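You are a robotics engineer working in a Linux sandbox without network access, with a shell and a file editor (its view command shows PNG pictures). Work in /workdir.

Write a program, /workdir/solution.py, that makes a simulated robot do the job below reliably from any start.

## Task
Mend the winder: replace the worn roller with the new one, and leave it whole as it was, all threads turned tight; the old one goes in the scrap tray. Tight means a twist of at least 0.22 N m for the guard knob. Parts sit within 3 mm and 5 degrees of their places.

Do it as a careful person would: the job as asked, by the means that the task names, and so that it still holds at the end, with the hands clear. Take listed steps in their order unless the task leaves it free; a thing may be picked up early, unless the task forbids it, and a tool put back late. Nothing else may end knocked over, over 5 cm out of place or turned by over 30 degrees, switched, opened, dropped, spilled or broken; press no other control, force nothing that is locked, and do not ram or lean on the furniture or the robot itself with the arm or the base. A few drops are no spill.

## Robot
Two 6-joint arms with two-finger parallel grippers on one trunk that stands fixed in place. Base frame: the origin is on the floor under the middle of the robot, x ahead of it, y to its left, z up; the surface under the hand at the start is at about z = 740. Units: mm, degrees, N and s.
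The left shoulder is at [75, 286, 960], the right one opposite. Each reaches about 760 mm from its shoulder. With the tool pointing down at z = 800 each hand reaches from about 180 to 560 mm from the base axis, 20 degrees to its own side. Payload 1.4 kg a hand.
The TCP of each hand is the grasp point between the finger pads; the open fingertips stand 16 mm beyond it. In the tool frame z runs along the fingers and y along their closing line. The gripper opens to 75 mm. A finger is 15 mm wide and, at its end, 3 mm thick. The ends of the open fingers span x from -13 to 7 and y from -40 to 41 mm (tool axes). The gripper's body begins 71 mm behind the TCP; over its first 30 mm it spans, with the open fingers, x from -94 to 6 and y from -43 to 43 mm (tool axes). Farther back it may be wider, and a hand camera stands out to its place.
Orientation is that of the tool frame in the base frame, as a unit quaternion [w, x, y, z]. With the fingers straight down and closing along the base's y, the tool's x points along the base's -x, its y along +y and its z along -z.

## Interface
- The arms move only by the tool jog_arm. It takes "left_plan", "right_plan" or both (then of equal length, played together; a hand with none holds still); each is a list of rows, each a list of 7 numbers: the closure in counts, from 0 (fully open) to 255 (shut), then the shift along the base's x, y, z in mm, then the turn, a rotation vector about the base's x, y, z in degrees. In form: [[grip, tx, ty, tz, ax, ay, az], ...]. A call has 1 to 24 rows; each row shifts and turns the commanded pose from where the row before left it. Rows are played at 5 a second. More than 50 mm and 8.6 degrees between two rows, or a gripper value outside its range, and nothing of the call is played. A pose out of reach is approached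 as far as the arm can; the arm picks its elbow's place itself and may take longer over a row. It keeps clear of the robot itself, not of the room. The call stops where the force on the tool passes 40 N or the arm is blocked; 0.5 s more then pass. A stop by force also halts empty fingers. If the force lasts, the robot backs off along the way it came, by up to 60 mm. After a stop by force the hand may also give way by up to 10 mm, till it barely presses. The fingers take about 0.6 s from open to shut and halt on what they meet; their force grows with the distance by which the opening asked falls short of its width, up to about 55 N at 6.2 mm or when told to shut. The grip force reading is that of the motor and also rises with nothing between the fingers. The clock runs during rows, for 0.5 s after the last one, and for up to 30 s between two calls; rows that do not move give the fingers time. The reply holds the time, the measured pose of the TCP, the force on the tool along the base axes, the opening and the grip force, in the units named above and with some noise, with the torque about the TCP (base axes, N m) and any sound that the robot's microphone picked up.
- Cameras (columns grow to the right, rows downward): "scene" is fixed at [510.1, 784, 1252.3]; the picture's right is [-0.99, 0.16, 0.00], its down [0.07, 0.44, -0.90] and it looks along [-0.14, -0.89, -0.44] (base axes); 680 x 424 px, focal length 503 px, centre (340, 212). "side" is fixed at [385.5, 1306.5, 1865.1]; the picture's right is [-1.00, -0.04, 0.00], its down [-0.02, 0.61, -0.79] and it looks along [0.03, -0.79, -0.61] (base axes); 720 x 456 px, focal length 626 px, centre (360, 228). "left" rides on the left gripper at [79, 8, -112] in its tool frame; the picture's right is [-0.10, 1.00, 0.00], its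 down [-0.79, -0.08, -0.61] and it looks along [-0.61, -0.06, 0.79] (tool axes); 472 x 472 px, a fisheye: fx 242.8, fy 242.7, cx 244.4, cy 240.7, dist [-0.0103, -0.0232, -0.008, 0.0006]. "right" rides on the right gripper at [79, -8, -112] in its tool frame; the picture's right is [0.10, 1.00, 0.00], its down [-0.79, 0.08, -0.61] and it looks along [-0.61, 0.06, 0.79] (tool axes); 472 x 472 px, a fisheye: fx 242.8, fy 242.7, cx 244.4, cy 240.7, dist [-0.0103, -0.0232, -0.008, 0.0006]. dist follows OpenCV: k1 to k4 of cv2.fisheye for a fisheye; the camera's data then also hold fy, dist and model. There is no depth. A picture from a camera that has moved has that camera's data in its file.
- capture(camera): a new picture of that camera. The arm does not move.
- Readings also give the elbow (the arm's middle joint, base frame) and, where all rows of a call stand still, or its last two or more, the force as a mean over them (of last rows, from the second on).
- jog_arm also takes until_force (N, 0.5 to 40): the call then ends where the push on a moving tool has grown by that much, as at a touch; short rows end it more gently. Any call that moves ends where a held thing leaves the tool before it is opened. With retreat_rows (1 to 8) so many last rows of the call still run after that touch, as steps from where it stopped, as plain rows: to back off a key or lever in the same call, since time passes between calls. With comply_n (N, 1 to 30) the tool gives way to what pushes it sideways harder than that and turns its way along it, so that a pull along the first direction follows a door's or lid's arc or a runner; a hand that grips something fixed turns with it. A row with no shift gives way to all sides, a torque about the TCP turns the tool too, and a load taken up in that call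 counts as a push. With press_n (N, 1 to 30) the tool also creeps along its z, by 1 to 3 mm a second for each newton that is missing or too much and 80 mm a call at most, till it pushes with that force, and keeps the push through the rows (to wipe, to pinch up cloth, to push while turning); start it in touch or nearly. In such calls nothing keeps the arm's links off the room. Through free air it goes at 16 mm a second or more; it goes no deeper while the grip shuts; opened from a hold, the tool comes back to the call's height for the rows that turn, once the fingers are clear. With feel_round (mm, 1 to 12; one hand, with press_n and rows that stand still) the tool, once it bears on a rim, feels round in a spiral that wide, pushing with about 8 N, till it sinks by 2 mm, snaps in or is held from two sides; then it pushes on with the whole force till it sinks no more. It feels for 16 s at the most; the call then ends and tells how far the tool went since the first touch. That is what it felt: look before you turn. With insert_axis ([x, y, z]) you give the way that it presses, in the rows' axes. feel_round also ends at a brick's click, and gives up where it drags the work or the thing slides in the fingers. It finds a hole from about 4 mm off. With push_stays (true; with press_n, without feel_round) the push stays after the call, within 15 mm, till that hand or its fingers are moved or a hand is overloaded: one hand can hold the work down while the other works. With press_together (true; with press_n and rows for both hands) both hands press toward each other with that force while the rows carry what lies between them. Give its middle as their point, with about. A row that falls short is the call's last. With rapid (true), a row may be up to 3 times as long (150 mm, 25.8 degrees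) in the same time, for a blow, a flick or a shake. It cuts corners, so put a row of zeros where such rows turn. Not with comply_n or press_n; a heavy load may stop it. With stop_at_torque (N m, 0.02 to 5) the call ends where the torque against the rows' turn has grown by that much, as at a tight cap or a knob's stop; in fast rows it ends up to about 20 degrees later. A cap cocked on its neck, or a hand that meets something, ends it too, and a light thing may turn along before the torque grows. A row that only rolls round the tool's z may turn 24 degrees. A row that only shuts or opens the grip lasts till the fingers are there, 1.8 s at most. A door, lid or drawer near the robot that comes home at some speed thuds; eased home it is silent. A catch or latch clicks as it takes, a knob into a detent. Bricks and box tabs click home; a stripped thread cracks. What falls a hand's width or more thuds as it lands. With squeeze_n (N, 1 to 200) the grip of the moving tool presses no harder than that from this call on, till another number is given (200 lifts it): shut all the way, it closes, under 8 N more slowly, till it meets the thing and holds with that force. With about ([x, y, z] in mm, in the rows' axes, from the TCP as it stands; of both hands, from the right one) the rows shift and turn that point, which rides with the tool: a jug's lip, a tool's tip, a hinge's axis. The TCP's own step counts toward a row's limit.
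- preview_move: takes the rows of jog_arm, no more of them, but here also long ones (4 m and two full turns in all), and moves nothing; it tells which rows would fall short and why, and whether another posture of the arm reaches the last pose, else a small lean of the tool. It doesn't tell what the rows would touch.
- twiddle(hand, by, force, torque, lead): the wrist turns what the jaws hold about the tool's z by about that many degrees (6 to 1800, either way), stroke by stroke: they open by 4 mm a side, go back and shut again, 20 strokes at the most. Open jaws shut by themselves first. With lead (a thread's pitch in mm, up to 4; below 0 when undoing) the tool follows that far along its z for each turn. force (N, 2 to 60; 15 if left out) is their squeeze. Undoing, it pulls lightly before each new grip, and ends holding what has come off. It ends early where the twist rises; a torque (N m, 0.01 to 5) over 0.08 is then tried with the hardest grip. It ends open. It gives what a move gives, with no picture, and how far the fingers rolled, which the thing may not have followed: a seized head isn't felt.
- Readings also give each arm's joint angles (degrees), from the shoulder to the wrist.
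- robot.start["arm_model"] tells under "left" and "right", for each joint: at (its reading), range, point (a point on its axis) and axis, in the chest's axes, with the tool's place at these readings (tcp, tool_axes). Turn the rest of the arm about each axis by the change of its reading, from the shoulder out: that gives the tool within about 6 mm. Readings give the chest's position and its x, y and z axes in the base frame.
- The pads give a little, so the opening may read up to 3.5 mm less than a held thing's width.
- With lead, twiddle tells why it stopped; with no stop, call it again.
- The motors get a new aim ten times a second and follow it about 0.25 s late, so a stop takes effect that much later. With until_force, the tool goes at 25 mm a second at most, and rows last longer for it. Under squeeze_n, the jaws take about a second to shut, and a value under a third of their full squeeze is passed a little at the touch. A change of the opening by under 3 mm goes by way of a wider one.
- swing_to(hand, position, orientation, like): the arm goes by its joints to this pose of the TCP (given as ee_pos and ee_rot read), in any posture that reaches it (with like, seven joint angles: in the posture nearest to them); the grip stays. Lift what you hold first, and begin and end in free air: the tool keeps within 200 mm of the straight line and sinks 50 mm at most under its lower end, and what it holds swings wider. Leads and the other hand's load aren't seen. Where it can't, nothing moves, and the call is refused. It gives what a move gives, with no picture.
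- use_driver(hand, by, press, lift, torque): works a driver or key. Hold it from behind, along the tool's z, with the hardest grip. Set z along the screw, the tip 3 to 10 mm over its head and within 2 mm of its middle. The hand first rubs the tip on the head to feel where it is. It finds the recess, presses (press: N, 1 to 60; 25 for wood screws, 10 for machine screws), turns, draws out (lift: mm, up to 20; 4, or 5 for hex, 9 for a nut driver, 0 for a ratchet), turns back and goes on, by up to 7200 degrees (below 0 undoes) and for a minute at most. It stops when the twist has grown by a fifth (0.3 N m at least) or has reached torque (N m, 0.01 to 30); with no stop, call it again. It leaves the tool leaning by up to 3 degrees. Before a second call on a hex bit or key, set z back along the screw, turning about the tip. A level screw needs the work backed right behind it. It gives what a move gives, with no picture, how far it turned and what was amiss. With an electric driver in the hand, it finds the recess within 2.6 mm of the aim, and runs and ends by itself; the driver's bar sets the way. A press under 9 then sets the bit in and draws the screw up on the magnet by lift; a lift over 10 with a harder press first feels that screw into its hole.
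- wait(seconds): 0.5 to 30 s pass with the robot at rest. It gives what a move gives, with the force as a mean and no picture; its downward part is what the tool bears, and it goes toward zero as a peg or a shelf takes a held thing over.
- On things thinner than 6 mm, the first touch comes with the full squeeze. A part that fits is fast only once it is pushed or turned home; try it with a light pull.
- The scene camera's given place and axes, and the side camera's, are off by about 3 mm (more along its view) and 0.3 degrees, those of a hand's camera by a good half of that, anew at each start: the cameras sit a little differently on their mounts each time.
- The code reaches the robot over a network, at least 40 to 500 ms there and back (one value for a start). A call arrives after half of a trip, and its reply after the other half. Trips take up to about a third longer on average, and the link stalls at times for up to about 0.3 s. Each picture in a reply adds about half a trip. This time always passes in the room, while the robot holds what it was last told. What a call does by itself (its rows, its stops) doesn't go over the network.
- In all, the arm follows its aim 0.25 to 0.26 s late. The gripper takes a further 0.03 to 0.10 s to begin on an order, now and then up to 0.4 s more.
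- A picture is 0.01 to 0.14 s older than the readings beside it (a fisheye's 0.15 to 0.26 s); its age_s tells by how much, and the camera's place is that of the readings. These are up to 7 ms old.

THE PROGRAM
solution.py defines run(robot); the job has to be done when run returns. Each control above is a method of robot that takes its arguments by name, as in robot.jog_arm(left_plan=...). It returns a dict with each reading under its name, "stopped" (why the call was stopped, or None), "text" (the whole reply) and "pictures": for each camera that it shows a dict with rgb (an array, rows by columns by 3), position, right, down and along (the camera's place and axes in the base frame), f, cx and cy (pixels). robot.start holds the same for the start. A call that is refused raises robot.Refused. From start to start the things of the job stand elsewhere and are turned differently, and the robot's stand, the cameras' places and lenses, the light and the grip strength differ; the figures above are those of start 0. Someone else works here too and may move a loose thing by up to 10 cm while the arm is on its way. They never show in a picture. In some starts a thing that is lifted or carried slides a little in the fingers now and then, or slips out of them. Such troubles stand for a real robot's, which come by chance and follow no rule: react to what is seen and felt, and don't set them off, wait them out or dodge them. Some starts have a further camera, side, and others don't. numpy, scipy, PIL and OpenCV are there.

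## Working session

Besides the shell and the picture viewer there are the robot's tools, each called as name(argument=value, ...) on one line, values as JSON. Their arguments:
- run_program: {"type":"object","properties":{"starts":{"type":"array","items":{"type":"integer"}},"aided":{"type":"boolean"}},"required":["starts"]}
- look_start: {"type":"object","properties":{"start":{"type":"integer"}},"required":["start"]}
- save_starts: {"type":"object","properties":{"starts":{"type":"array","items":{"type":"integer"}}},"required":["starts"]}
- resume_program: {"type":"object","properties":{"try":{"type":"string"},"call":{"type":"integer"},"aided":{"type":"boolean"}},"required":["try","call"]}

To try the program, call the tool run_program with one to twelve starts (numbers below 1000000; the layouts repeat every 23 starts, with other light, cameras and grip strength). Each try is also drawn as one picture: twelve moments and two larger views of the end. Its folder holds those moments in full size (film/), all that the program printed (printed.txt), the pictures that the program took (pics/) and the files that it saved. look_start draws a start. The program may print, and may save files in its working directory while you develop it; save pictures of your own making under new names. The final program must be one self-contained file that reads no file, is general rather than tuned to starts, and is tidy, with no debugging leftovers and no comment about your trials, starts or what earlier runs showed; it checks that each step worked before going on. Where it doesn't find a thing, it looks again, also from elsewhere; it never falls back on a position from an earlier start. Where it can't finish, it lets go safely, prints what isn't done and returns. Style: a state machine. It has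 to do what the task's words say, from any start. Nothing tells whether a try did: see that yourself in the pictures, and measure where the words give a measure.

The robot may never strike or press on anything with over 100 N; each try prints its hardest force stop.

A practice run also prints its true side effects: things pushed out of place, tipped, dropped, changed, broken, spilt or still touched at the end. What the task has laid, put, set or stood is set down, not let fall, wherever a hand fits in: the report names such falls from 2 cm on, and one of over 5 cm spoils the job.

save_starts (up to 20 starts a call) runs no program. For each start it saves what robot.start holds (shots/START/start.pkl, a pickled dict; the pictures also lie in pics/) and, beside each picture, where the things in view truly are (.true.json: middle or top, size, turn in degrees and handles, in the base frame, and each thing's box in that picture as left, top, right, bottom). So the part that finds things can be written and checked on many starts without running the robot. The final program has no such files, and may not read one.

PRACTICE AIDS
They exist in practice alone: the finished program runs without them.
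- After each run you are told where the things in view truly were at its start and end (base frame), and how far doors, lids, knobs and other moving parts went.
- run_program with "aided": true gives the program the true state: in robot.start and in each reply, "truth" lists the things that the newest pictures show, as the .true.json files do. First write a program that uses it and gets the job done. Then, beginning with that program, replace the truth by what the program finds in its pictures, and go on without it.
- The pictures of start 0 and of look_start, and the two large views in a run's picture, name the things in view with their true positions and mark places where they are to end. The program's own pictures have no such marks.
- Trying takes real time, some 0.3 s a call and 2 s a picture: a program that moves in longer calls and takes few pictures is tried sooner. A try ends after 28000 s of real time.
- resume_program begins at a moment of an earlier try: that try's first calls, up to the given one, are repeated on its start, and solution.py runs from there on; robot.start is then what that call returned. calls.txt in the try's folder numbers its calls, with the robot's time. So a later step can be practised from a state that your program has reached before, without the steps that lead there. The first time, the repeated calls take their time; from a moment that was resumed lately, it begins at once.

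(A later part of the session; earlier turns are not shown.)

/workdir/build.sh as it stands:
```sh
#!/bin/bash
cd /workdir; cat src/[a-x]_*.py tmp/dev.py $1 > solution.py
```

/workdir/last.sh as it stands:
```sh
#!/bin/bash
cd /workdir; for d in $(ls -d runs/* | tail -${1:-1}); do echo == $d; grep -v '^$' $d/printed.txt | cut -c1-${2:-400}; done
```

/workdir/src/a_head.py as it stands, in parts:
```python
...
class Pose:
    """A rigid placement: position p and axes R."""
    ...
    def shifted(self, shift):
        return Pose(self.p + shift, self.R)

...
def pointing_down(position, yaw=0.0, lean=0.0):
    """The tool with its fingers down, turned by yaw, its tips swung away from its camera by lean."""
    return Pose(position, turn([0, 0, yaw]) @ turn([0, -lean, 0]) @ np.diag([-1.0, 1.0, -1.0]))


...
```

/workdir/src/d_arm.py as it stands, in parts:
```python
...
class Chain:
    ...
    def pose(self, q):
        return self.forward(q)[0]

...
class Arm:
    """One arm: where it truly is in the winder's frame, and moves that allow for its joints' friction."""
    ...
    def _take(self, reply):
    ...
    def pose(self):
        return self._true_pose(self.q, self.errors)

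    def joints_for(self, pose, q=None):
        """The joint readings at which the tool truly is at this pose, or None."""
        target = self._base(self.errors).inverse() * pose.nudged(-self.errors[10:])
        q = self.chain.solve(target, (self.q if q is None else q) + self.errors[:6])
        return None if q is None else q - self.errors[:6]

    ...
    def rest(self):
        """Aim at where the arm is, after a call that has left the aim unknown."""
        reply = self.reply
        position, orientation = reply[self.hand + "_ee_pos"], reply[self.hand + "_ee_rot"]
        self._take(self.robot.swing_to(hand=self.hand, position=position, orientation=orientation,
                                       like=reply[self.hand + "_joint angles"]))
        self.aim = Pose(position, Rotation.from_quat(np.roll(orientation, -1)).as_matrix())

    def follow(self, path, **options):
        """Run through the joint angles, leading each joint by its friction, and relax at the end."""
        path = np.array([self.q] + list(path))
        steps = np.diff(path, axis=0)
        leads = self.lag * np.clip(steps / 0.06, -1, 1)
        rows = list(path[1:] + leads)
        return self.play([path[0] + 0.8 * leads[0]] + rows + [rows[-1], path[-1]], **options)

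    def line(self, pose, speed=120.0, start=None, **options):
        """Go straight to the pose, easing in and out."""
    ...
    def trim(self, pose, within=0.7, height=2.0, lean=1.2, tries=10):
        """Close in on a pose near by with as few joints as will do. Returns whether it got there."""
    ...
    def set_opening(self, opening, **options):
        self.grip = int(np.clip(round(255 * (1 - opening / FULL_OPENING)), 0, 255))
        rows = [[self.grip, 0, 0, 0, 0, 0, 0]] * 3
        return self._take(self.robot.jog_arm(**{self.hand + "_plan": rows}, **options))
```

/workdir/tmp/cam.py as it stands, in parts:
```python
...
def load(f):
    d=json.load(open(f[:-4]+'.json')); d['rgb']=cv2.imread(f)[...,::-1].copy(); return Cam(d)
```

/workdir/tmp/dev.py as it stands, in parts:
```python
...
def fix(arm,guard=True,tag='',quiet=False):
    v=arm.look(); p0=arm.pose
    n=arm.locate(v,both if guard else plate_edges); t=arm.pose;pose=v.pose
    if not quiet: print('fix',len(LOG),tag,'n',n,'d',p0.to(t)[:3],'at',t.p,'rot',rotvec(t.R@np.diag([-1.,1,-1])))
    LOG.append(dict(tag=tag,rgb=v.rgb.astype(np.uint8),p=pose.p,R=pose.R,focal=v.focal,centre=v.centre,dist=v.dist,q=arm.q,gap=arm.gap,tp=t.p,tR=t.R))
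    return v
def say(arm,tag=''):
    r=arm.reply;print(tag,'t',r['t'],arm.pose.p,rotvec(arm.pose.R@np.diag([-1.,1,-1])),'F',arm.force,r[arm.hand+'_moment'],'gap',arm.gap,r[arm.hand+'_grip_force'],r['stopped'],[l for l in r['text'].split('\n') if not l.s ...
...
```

run_program(starts=[0])

```text
start 0: the program ran to its end; ended at 472 s after 243 calls; force stops 0; side effects: guard knob is still touched; picture: runs/010_start0/film.png
truly, at the start (base frame, mm): roller middle [389.0, -334.0, 752.0], turned -133.0 degrees; idler wheel middle [458.0, -50.0, 795.0], turned -90.0 degrees; roller guard middle [435.0, -72.0, 833.0], turned -90.0 degrees; guard knob middle [435.0, -105.0, 838.0], turned -90.0 degrees; worn roller middle [413.0, -50.0, 795.0], turned -90.0 degrees; scrap tray top [435.0, 240.0, 744.0], turned 0.0 degrees; scrap tray middle [435.0, 240.0, 754.0], turned 0.0 degrees
truly, at the end (base frame, mm): roller middle [389.0, -334.0, 752.0], turned -133.0 degrees; idler wheel middle [458.0, -50.0, 795.0], turned -90.0 degrees; roller guard middle [435.0, -72.0, 833.0], turned -90.0 degrees; guard knob middle [433.0, -106.0, 874.0], turned 36.0 degrees; worn roller middle [413.0, -50.0, 795.0], turned -90.0 degrees; scrap tray top [435.0, 240.0, 744.0], turned 0.0 degrees; scrap tray middle [435.0, 240.0, 754.0], turned 0.0 degrees; leaflet middle [726.0, 11.0, 873.0], turned -110.0 degrees
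.51] [  0.17   0.41 -20.24] F [0.16 0.52 0.04] [0.02, -0.01, 0.01] gap 32.8 21.2 None []
turned t 431.8 [ -0.21 -56.88 113.1 ] [ -0.18  -0.45 114.78] F [-2.  -1.6 -0.7] [0.01, -0.01, -0.07] gap 32.8 21.5 None []
pull t 433.7 [ -0.96 -56.73 113.44] [  0.2   -0.76 114.47] F [ 1.  -0.1 -3.4] [-0.08, -0.05, 0.0] gap 32.8 20.9 None []
grip t 460.4 [ -0.12 -55.04 113.23] [  1.16   0.63 -20.48] F [ 0.78  0.91 -0.01] [-0.05, 0.03, 0.02] gap 32.4 21.6 None []
turned t 467.5 [  0.66 -56.72 114.13] [ -0.28  -0.13 114.64] F [ 0.3 -0.5 -0.4] [0.03, -0.09, -0.04] gap 32.4 21.3 None []
pull t 469.4 [ -1.04 -58.69 118.41] [  0.16   0.27 114.46] F [2.6 1.4 0.4] [-0.02, 0.01, -0.03] gap 32.4 21.5 None []
fix 37 free n 267 d [-0.46  1.1   0.5 ] at [ -1.5  -57.6  118.92] rot [  0.28   0.11 114.58]
fix 38 lifted n 259 d [-0.44 -0.13 -0.17] at [ -2.5  -58.9  141.74] rot [  0.63   0.4  114.55]
 t 472.0 [ -2.5  -58.9  141.74] [  0.63   0.4  114.55] F [0.6 0.7 0.5] [-0.03, -0.02, -0.02] gap 32.4 21.6 None []
```

```bash
cd /workdir; ./last.sh 1 200
```

```text
== runs/010_start0
fix 0  n 266 d [15.69  2.23 -1.21] at [-138.84 -103.59  257.56] rot [ 0.06  4.2  -1.79]
fix 1  n 297 d [-0.48  1.67 -0.76] at [-32.06 -53.66 157.75] rot [ 0.21 -7.04  0.41]
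fix 2  n 323 d [ 2.2  -0.77  0.42] at [  1.41 -57.26 127.98] rot [ -0.42   0.06 -20.22]
grip t 17.6 [  0.64 -54.25 105.4 ] [  0.32  -0.26 -20.22] F [1.11 0.32 0.23] [0.02, 0.05, 0.0] gap 32.8 21.3 None []
turned t 24.7 [  2.75 -53.42 106.67] [ -0.38  -0.69 114.54] F [0.4 0.7 1.3] [-0.06, 0.1, -0.02] gap 32.8 22.0 None []
pull t 26.6 [ -1.83 -57.08 105.74] [  0.36  -0.66 114.17] F [-2.5 -1.8 -4.3] [-0.03, 0.0, 0.0] gap 32.8 21.3 None []
grip t 40.6 [  0.08 -53.26 104.44] [ -0.07   0.61 -19.93] F [ 0.97  0.44 -0.12] [-0.02, 0.06, 0.03] gap 32.7 21.7 None []
turned t 47.7 [  1.25 -54.3  105.7 ] [ -0.2   -0.74 114.53] F [-1.9  0.7  0.4] [0.07, -0.2, -0.06] gap 32.7 21.1 None []
pull t 49.6 [ -2.09 -55.8  105.47] [  0.35  -0.76 114.31] F [ 0.  -0.2 -4.1] [0.03, -0.19, 0.04] gap 32.7 21.5 None []
grip t 63.4 [  0.16 -53.32 105.82] [ -0.46  -0.07 -20.1 ] F [1.95 0.5  0.47] [0.01, 0.01, 0.01] gap 32.5 21.6 None []
turned t 70.6 [  0.5  -54.05 106.96] [ -0.4   -0.3  114.14] F [-1.2 -0.2  0.5] [0.14, -0.27, -0.1] gap 32.5 21.7 None []
pull t 72.5 [ -2.07 -56.06 106.48] [  0.06  -0.38 113.87] F [-1.4 -1.6 -3.5] [0.05, -0.11, 0.0] gap 32.5 22.1 None []
grip t 83.2 [ -0.37 -53.7  106.87] [ -0.39   0.44 -19.6 ] F [ 1.08  0.38 -0.06] [0.04, 0.04, 0.02] gap 32.4 21.4 None []
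turned t 90.4 [ -0.58 -55.33 108.15] [ -0.27  -0.21 114.59] F [-1.5 -1.3 -0.3] [0.0, -0.08, 0.01] gap 32.4 21.0 None []
pull t 92.4 [ -1.13 -56.23 107.99] [ -0.06  -0.5  114.41] F [ 1.3  0.7 -3.3] [-0.04, 0.02, 0.04] gap 32.4 21.5 None []
grip t 112.5 [ -0.57 -53.58 106.08] [ -0.25   0.08 -19.67] F [-0.15  0.13 -0.28] [0.04, -0.06, 0.01] gap 32.4 21.9 None []
turned t 119.7 [ -0.15 -55.17 107.23] [ -0.03  -0.63 114.43] F [ 0.4 -0.6  0. ] [-0.03, 0.08, -0.06] gap 32.4 21.6 None []
pull t 121.6 [ -1.33 -56.44 107.11] [  0.42  -0.9  114.2 ] F [-0.2 -0.2 -2.6] [-0.01, -0.03, -0.02] gap 32.4 22.0 None []
grip t 132.2 [ -0.1  -54.18 107.62] [  0.03   0.47 -19.66] F [-0.61  0.03  0.11] [0.01, 0.0, -0.01] gap 32.6 21.9 None []
turned t 139.4 [ -0.01 -55.66 108.57] [  0.07  -0.45 114.53] F [-0.7 -0.1 -0.4] [-0.02, 0.01, -0.02] gap 32.6 21.4 None []
pull t 141.3 [ -1.14 -56.13 108.75] [  0.51  -0.86 114.11] F [ 1.8  0.8 -4.3] [-0.05, -0.04, -0.01] gap 32.6 21.8 None []
grip t 167.8 [ -0.53 -55.17 107.56] [  0.74   1.03 -20.25] F [ 0.    0.38 -0.11] [-0.07, 0.06, 0.01] gap 32.8 21.3 None []
turned t 174.9 [  0.45 -56.89 108.46] [ -0.11  -0.27 114.62] F [-1.2 -1.   0.3] [0.03, 0.04, -0.03] gap 32.8 21.6 None []
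pull t 176.9 [ -0.66 -58.4  108.38] [  0.34  -0.44 114.36] F [-0.5 -2.4 -4.3] [-0.03, 0.0, -0.01] gap 32.8 22.0 None []
grip t 190.7 [  0.1  -55.08 108.11] [  0.51   0.49 -20.91] F [-1.34 -0.02 -0.07] [-0.04, 0.0, 0.01] gap 32.3 21.1 None []
turned t 197.9 [  0.29 -55.79 109.01] [ -0.07  -0.46 114.66] F [ 0.2 -1.1  0.1] [0.17, -0.19, -0.01] gap 32.3 21.1 None []
pull t 199.9 [ -1.55 -56.77 109.12] [  0.35  -0.5  114.51] F [ 0.2 -1.3 -3.1] [0.06, -0.2, -0.03] gap 32.3 20.8 None []
grip t 223.1 [  0.96 -54.46 110.96] [  0.46  -1.04 -20.38] F [1.99 0.89 0.2 ] [-0.06, -0.01, 0.0] gap 32.6 21.6 None []
turned t 230.3 [ -0.17 -56.13 111.73] [  0.2   -0.36 114.81] F [-1.3  0.1 -0.4] [-0.04, 0.04, -0.03] gap 32.6 21.6 None []
pull t 232.2 [ -1.4  -55.95 111.55] [  0.64  -0.63 114.72] F [-0.2 -0.2 -4.5] [-0.03, -0.03, -0.01] gap 32.6 21.5 None []
grip t 246.1 [  0.67 -54.16 110.9 ] [  0.48  -0.75 -20.1 ] F [1.02 0.62 0.2 ] [-0.01, -0.02, 0.02] gap 32.6 21.8 None []
turned t 253.3 [ -0.21 -54.51 111.99] [  0.04  -0.69 114.67] F [ 0.8  0.7 -0.1] [0.03, 0.01, -0.08] gap 32.6 21.4 None []
pull t 255.2 [ -1.98 -55.64 111.64] [  0.79  -0.77 114.47] F [ 0.4 -1.  -2.5] [-0.05, -0.06, 0.02] gap 32.6 21.8 None []
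grip t 272.1 [ -0.58 -55.19 109.99] [  0.76   0.63 -19.89] F [-0.82  0.29 -0.16] [-0.07, -0.02, -0.01] gap 32.7 21.4 None []
turned t 279.3 [ -0.   -56.94 110.63] [ -0.16  -0.17 115.05] F [-0.9 -0.3  0.6] [-0.03, 0.08, -0.08] gap 32.7 21.3 None []
pull t 281.2 [ -0.98 -57.28 111.2 ] [  0.14  -0.44 114.8 ] F [ 0.6 -0.1 -3.9] [-0.05, 0.05, 0.03] gap 32.7 21.3 None []
grip t 302.9 [  0.23 -54.78 110.69] [  0.94   0.16 -20.06] F [1.69 0.83 0.27] [0.03, 0.01, -0.02] gap 32.6 21.7 None []
turned t 310.1 [  0.09 -56.76 111.42] [  0.01  -0.27 114.47] F [-0.3  0.5  0. ] [0.05, -0.02, -0.04] gap 32.6 22.3 None []
pull t 312.0 [ -1.53 -56.71 111.16] [  0.27  -0.32 114.53] F [-1.3 -1.9 -3. ] [0.02, -0.12, -0.03] gap 32.6 21.6 None []
grip t 338.6 [  0.05 -55.22 110.37] [  0.64   0.82 -20.81] F [0.77 0.4  0.3 ] [-0.09, 0.04, 0.06] gap 32.8 21.7 None []
turned t 345.7 [ -0.48 -57.17 111.1 ] [  0.16  -0.34 114.72] F [-2.5 -1.  -1.7] [-0.05, 0.09, -0.05] gap 32.8 21.6 None []
pull t 347.6 [ -0.51 -57.28 111.18] [  0.38  -0.85 114.61] F [ 0.7 -0.3 -4.2] [-0.06, 0.02, 0.0] gap 32.8 21.4 None []
grip t 374.1 [  0.86 -54.73 110.73] [  0.79   0.18 -20.26] F [0.19 0.77 0.19] [-0.05, -0.01, 0.01] gap 32.4 21.2 None []
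turned t 381.2 [ -0.27 -55.2  111.75] [  0.28  -0.48 114.58] F [-0.7 -0.9 -0.2] [0.04, 0.02, 0.0] gap 32.4 21.4 None []
pull t 383.1 [ -1.79 -56.65 111.24] [  0.89  -0.54 114.28] F [-0.6 -0.9 -5. ] [-0.02, -0.08, -0.01] gap 32.4 21.5 None []
grip t 401.7 [  0.2  -55.11 111.95] [  0.91   0.83 -20.31] F [2.31 1.6  0.66] [-0.09, 0.02, -0.01] gap 32.7 22.0 None []
turned t 408.9 [  0.01 -56.41 112.85] [  0.    -0.4  114.67] F [-1.4 -1.5 -0.7] [-0.07, 0.14, -0.04] gap 32.7 21.4 None []
pull t 410.8 [ -0.65 -58.85 112.56] [  0.48  -0.58 114.22] F [ 0.4 -0.1 -4.5] [-0.07, -0.07, -0.06] gap 32.7 21.7 None []
grip t 424.6 [  0.11 -54.88 112.51] [  0.17   0.41 -20.24] F [0.16 0.52 0.04] [0.02, -0.01, 0.01] gap 32.8 21.2 None []
turned t 431.8 [ -0.21 -56.88 113.1 ] [ -0.18  -0.45 114.78] F [-2.  -1.6 -0.7] [0.01, -0.01, -0.07] gap 32.8 21.5 None []
pull t 433.7 [ -0.96 -56.73 113.44] [  0.2   -0.76 114.47] F [ 1.  -0.1 -3.4] [-0.08, -0.05, 0.0] gap 32.8 20.9 None []
grip t 460.4 [ -0.12 -55.04 113.23] [  1.16   0.63 -20.48] F [ 0.78  0.91 -0.01] [-0.05, 0.03, 0.02] gap 32.4 21.6 None []
turned t 467.5 [  0.66 -56.72 114.13] [ -0.28  -0.13 114.64] F [ 0.3 -0.5 -0.4] [0.03, -0.09, -0.04] gap 32.4 21.3 None []
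pull t 469.4 [ -1.04 -58.69 118.41] [  0.16   0.27 114.46] F [2.6 1.4 0.4] [-0.02, 0.01, -0.03] gap 32.4 21.5 None []
fix 37 free n 267 d [-0.46  1.1   0.5 ] at [ -1.5  -57.6  118.92] rot [  0.28   0.11 114.58]
fix 38 lifted n 259 d [-0.44 -0.13 -0.17] at [ -2.5  -58.9  141.74] rot [  0.63   0.4  114.55]
 t 472.0 [ -2.5  -58.9  141.74] [  0.63   0.4  114.55] F [0.6 0.7 0.5] [-0.03, -0.02, -0.02] gap 32.4 21.6 None []
```

```bash
cd /workdir; cat >> tmp/dev.py <<'E'
def resume(robot,s,O,grip=255,guard=True):
    st=pickle.load(open(f'/workdir/shots/{s}/start.pkl','rb')); now=robot.start
    robot.start=st; R=Arm(robot,'right');L=Arm(robot,'left')
    r=robot.wait(seconds=.5)
    for A in (R,L): A._take(r); A.winder=Pose(O); A.rest()
    R.grip=grip; R.errors[3]=4; R.errors[6]=15
    fix(R,guard);fix(R,guard)
    return R,L
E
cat > tmp/e4.py <<'E'
def go(R,P,guard=False,tag='',speed=100):
    R.line(P,speed=speed); fix(R,guard,tag,quiet=True); R.trim(P,within=1); return fix(R,guard,tag)
def put(R,P,opening,tag):
    go(R,P.shifted([0,0,12]),tag=tag+' over')
    st=R.follow([R.joints_for(P.shifted([0,0,d])) for d in np.arange(10,-8,-2.)],until_force=8); say(R,'touch'); fix(R,False,tag+' down')
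    R.set_opening(opening); fix(R,False,tag+' open')
    R.line(R.pose.shifted([0,0,45]),speed=60); fix(R,False,tag+' left')
def main(robot):
    R,L=resume(robot,0,[435,-50,740])
    R.line(pointing_down([-60,-100,150],60)); fix(R,tag='knob carried')
    R.line(pointing_down([-120,-130,130],30))
    put(R,pointing_down([-120,-130,21],30),50,'knob')
    R.line(pointing_down([-120,-130,150],30))
    R.set_opening(30)
    go(R,pointing_down([-30,-30,150],0,5),True,'stud')
    go(R,pointing_down([0,8,130],90),True,'tab over')
    go(R,pointing_down([0,8,104],90),True,'tab at',40)
    R.set_opening(0,squeeze_n=40); say(R,'tab'); fix(R,tag='tab held')
    R.line(pointing_down([0,8,130],90),speed=30); say(R,'lift'); fix(R,False,tag='guard lifted')
    R.line(pointing_down([-130,40,130],90)); fix(R,False,tag='guard carried')
    put(R,pointing_down([-130,40,23],90),30,'guard')
    R.line(pointing_down([-130,40,150],90))
    R.set_opening(40)
    for p,y,l in [((-60,0,150),45,5),((0,-60,130),90,0),((0,0,130),90,0),((-50,-30,120),0,10),((-20,0,130),-45,3)]:
        R.line(pointing_down(p,y,l)); fix(R,False,'bare')
    go(R,pointing_down([-22.5,0,115],0),False,'collar over')
    go(R,pointing_down([-22.5,0,86],0),False,'collar at',40)
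    R.set_opening(0,squeeze_n=20); say(R,'collar'); fix(R,False,tag='collar held')
    R.line(pointing_down([-22.5,0,115],0),speed=30); say(R,'lift'); fix(R,False,tag='collar lifted')
    R.line(pointing_down([-120,-200,120],0)); fix(R,False,tag='collar carried')
    put(R,pointing_down([-120,-200,19],0),40,'collar')
    R.line(pointing_down([-120,-200,130],0))
    R.set_opening(56)
    go(R,pointing_down([-22.5,0,115],0),False,'roller over')
    go(R,pointing_down([-22.5,0,64],0),False,'roller at',40); say(R)
    R.set_opening(0,squeeze_n=25); say(R,'roller'); fix(R,False,tag='roller held')
    R.line(pointing_down([-22.5,0,120],0),speed=30); say(R,'lift'); fix(R,False,tag='roller lifted')
E
./build.sh tmp/e4.py
```

```text
(no output)
```

resume_program(try="010_start0", call=243)

```text
start 0: the program ran to its end; ended at 643 s after 120 calls; force stops 0; side effects: worn roller is still touched; picture: runs/011_start0/film.png
truly, at the start (base frame, mm): roller middle [389.0, -334.0, 752.0], turned -133.0 degrees; idler wheel middle [458.0, -50.0, 795.0], turned -90.0 degrees; roller guard middle [435.0, -72.0, 833.0], turned -90.0 degrees; guard knob middle [435.0, -105.0, 838.0], turned -90.0 degrees; worn roller middle [413.0, -50.0, 795.0], turned -90.0 degrees; scrap tray top [435.0, 240.0, 744.0], turned 0.0 degrees; scrap tray middle [435.0, 240.0, 754.0], turned 0.0 degrees
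truly, at the end (base frame, mm): roller middle [389.0, -334.0, 752.0], turned -133.0 degrees; idler wheel middle [458.0, -50.0, 795.0], turned -90.0 degrees; spacer collar middle [312.0, -253.0, 747.0], turned -90.0 degrees; spacer collar middle [458.0, -50.0, 814.0], turned -90.0 degrees; roller guard middle [305.0, -44.0, 752.0], turned -90.0 degrees; guard knob middle [313.0, -183.0, 753.0], turned -48.0 degrees; worn roller middle [413.0, -50.0, 846.0], turned -91.0 degrees; scrap tray top [435.0, 240.0, 744.0], turned 0.0 degrees; scrap tray middle [435.0, 240.0, 754.0], turned 0.0 degrees; leaflet middle [726.0, 11.0, 873.0], turned -110.0 degrees
 0.3 ] at [-123.31 -202.12   16.48] rot [-0.07  0.91  0.03]
fix 37 collar open n 109 d [-0.1   0.02 -0.09] at [-117.37 -201.1    15.48] rot [ 0.21 -0.51  0.07]
fix 38 collar left n 160 d [-0.44  0.65 -0.26] at [-117.78 -201.06   59.79] rot [ 0.18 -0.58  0.02]
fix 40 roller over n 190 d [-0.15 -0.09  0.21] at [-22.31   0.2  113.95] rot [ 0.03 -0.2   0.09]
fix 42 roller at n 139 d [ 0.63 -0.34 -0.04] at [-22.29  -0.73  62.51] rot [-0.68  0.04 -0.25]
 t 637.0 [-22.29  -0.73  62.51] [-0.68  0.04 -0.25] F [-0.9 -0.7 -0.5] [-0.02, -0.01, 0.02] gap 56.0 0.1 None []
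roller t 638.9 [-21.74   0.29  62.71] [-0.27 -0.01 -0.31] F [0.34 0.62 0.39] [-0.04, -0.01, -0.02] gap 43.2 21.6 None []
fix 43 roller held n 133 d [-0.21 -0.09 -0.13] at [-21.95   0.2   62.59] rot [-0.32  0.04 -0.32]
lift t 643.2 [-21.76   0.08 114.35] [-0.55  0.37 -0.24] F [ 2.1  2.4 -0.5] [0.01, 0.02, -0.03] gap 43.2 21.3 None []
fix 44 roller lifted n 191 d [-0.56  0.18 -0.73] at [-22.32   0.26 113.61] rot [-0.46  0.39 -0.32]
```

```bash
cd /workdir; ./last.sh 1 200
```

```text
== runs/011_start0
fix 0  n 259 d [-2.75 -5.15 -8.22] at [ -2.82 -59.1  141.39] rot [  0.64   0.54 114.57]
fix 1  n 250 d [-0.03  0.01 -0.03] at [ -2.85 -59.08 141.36] rot [  0.64   0.54 114.57]
fix 2 knob carried n 161 d [ 1.85  0.29 -0.31] at [ -59.18 -100.01  147.24] rot [ 0.1   0.05 60.32]
fix 4 knob over n 138 d [ 0.06 -0.01 -0.01] at [-120.   -130.21   33.29] rot [-0.3  -0.02 29.54]
touch t 489.9 [-123.59 -132.55   19.84] [-0.46  1.19 29.84] F [0.2 0.8 1.9] [0.0, -0.01, -0.02] gap 32.7 21.2 None []
fix 5 knob down n 147 d [-0.09  0.32  0.12] at [-123.68 -132.24   19.95] rot [-0.53  1.14 29.86]
fix 6 knob open n 141 d [-0.47  1.83 -0.17] at [-126.   -126.92   19.92] rot [ 0.38  1.26 30.37]
fix 7 knob left n 132 d [ 0.12 -0.09 -0.  ] at [-124.59 -126.22   65.15] rot [ 0.52  0.92 30.45]
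fix 9 stud n 304 d [0.03 0.02 0.02] at [-30.08 -30.5  148.35] rot [-0.34 -4.4   0.25]
fix 11 tab over n 185 d [ 0.31 -0.21 -0.12] at [  0.09   7.53 128.29] rot [ 0.24 -0.34 89.7 ]
fix 13 tab at n 170 d [-0.39  0.78  0.06] at [ -0.91   8.27 103.39] rot [ 0.77 -0.11 89.95]
tab t 529.3 [ -1.01   8.39 103.36] [ 0.87 -0.11 89.93] F [-0.04 -0.14  0.21] [-0.03, -0.03, 0.01] gap 11.7 34.0 None []
fix 14 tab held n 180 d [-0.07 -0.13  0.02] at [ -1.08   8.26 103.37] rot [ 0.79 -0.13 89.97]
lift t 532.2 [ -0.41   8.49 127.37] [ 0.71  0.14 90.07] F [-3.6 -2.3 -1.9] [0.06, -0.03, -0.02] gap 11.7 34.1 None []
fix 15 guard lifted n 44 d [0.42 0.11 0.13] at [  0.    8.6 127.5] rot [ 0.7   0.   90.02]
fix 16 guard carried n 73 d [-1.39 -1.49 -0.16] at [-132.56   37.34  123.75] rot [ 0.38  1.19 90.66]
fix 18 guard over n 58 d [ 1.   -0.15 -0.09] at [-129.41   40.67   31.81] rot [-0.12  0.77 90.4 ]
touch t 558.5 [-131.37   37.37   22.46] [-0.06  0.51 89.92] F [-0.4 -0.6  3.2] [0.07, -0.12, -0.01] gap 11.7 34.4 None []
fix 19 guard down n 56 d [-0.25  0.11 -0.  ] at [-131.62   37.48   22.46] rot [-0.05  0.51 89.93]
fix 20 guard open n 46 d [0.08 0.09 0.11] at [-129.51   40.47   22.14] rot [ 0.12 -0.44 89.94]
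fix 21 guard left n 63 d [-0.16  0.2   0.17] at [-130.55   39.54   66.51] rot [ 0.14 -0.19 90.  ]
fix 22 bare n 190 d [-0.75  0.44  0.68] at [-60.47   1.19 148.78] rot [ 2.26 -4.81 45.26]
fix 23 bare n 98 d [-0.72  0.18  0.31] at [ -1.38 -60.94 128.5 ] rot [-0.03  0.75 89.17]
fix 24 bare n 41 d [ 0.65  0.05 -0.26] at [ -1.72   0.6  129.53] rot [ 0.    0.07 90.22]
fix 25 bare n 201 d [ 1.39 -0.78  0.32] at [-48.31 -31.28 119.18] rot [-0.65 -9.82  0.26]
fix 26 bare n 156 d [ 0.39 -0.63 -0.03] at [-20.41  -1.97 128.83] rot [ -1.43  -2.49 -44.86]
fix 28 collar over n 188 d [ 0.28  0.03 -0.08] at [-22.22   0.06 114.76] rot [-0.45 -0.1   0.15]
fix 30 collar at n 176 d [0.02 0.04 0.03] at [-23.41   0.37  85.24] rot [-0.06  0.4   0.17]
collar t 594.2 [-23.63   0.34  85.27] [-0.09  0.45  0.17] F [ 0.98  0.77 -0.01] [-0.02, -0.02, 0.0] gap 18.7 16.4 None []
fix 31 collar held n 176 d [ 0.18  0.01 -0.05] at [-23.45   0.36  85.22] rot [-0.1   0.4   0.18]
lift t 597.1 [-23.86   0.08 110.4 ] [-0.45  0.77  0.21] F [2.5 0.9 0.7] [0.01, 0.03, -0.01] gap 18.7 16.9 None []
fix 32 collar lifted n 188 d [-0.49 -0.04 -0.39] at [-24.35   0.04 110.01] rot [-0.45  0.83  0.13]
fix 33 collar carried n 162 d [-0.02  1.6   0.32] at [-119.79 -198.9   121.75] rot [ 0.36 -0.25 -0.22]
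fix 35 collar over n 126 d [ 0.53 -0.57  0.37] at [-119.06 -201.41   31.29] rot [ 0.14 -0.08  0.07]
touch t 611.0 [-123.46 -201.61   16.18] [-0.15  0.9   0.06] F [-1.4 -1.4  5.6] [-0.05, 0.04, 0.01] gap 18.7 16.8 None []
fix 36 collar down n 107 d [ 0.15 -0.51  0.3 ] at [-123.31 -202.12   16.48] rot [-0.07  0.91  0.03]
fix 37 collar open n 109 d [-0.1   0.02 -0.09] at [-117.37 -201.1    15.48] rot [ 0.21 -0.51  0.07]
fix 38 collar left n 160 d [-0.44  0.65 -0.26] at [-117.78 -201.06   59.79] rot [ 0.18 -0.58  0.02]
fix 40 roller over n 190 d [-0.15 -0.09  0.21] at [-22.31   0.2  113.95] rot [ 0.03 -0.2   0.09]
fix 42 roller at n 139 d [ 0.63 -0.34 -0.04] at [-22.29  -0.73  62.51] rot [-0.68  0.04 -0.25]
 t 637.0 [-22.29  -0.73  62.51] [-0.68  0.04 -0.25] F [-0.9 -0.7 -0.5] [-0.02, -0.01, 0.02] gap 56.0 0.1 None []
roller t 638.9 [-21.74   0.29  62.71] [-0.27 -0.01 -0.31] F [0.34 0.62 0.39] [-0.04, -0.01, -0.02] gap 43.2 21.6 None []
fix 43 roller held n 133 d [-0.21 -0.09 -0.13] at [-21.95   0.2   62.59] rot [-0.32  0.04 -0.32]
lift t 643.2 [-21.76   0.08 114.35] [-0.55  0.37 -0.24] F [ 2.1  2.4 -0.5] [0.01, 0.02, -0.03] gap 43.2 21.3 None []
fix 44 roller lifted n 191 d [-0.56  0.18 -0.73] at [-22.32   0.26 113.61] rot [-0.46  0.39 -0.32]
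```

```bash
cd /workdir; ls src tmp | head -60; cat > tmp/show.py <<'E'
import sys,pickle,cv2,numpy as np
# show.py run out cols scale x0 y0 x1 y1 idx...
a=sys.argv; L=pickle.load(open(f'runs/{a[1]}/log.pkl','rb')); cols=int(a[3]);k=float(a[4]);x0,y0,x1,y1=map(int,a[5:9]);ims=[]
for i in map(int,a[9:]):
    im=cv2.resize(L[i]['rgb'][y0:y1,x0:x1,::-1],None,fx=k,fy=k,interpolation=cv2.INTER_CUBIC)
    cv2.putText(im,f"{i} {L[i]['tag']}",(3,14),0,.5,(0,255,255)); ims.append(im)
while len(ims)%cols: ims.append(ims[0]*0)
cv2.imwrite(a[2],np.vstack([np.hstack(ims[i:i+cols]) for i in range(0,len(ims),cols)]))
E
python3 tmp/show.py 011_start0 tmp/a.png 4 1 0 0 472 380 1 4 7 9 14 15 18 21 22 24 25 31 32 38 43 44
```

```text
src:
a_head.py
b_view.py
c_winder.py
d_arm.py

tmp:
a.png
a1.py
a2.py
b.png
cam.py
dev.py
e1.py
e2.py
e3.py
e4.py
fit0.pkl
g1.py
g2.py
g3.py
g4.py
kin.py
mont.py
plot.py
t1.py
t2.py
t3.py
truths.py
zoom.py
```

View /workdir/tmp/a.png

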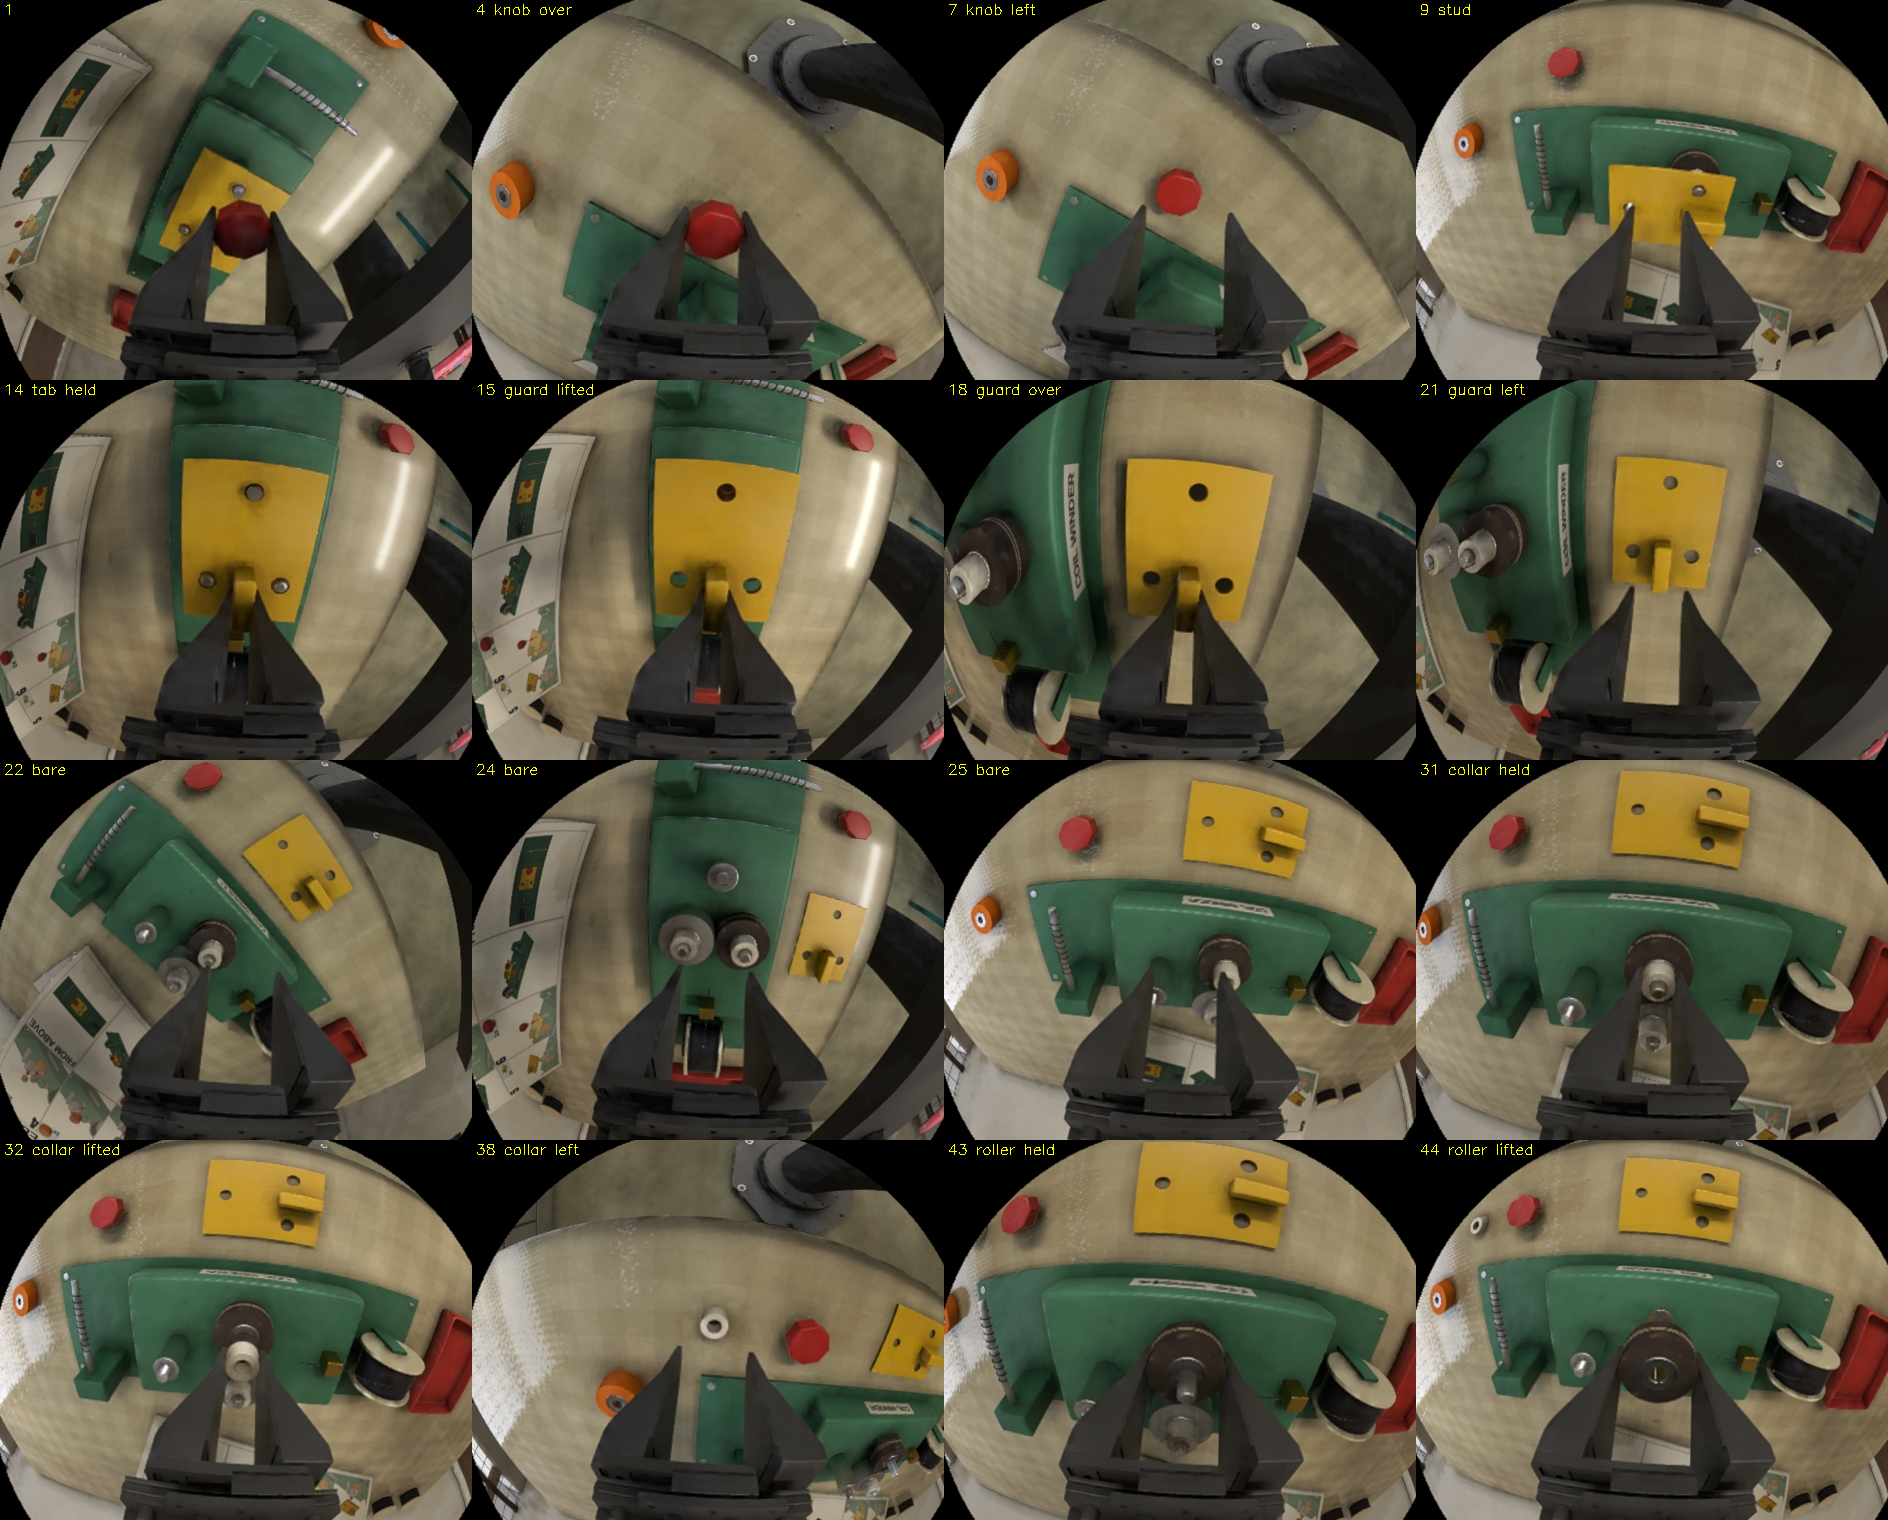

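```bash
cd /workdir; python3 tmp/show.py 011_start0 tmp/a.png 4 3 165 140 325 310 1 4 7 24 31 32 35 38 40 43 44 14
```

```text
(no output)
```

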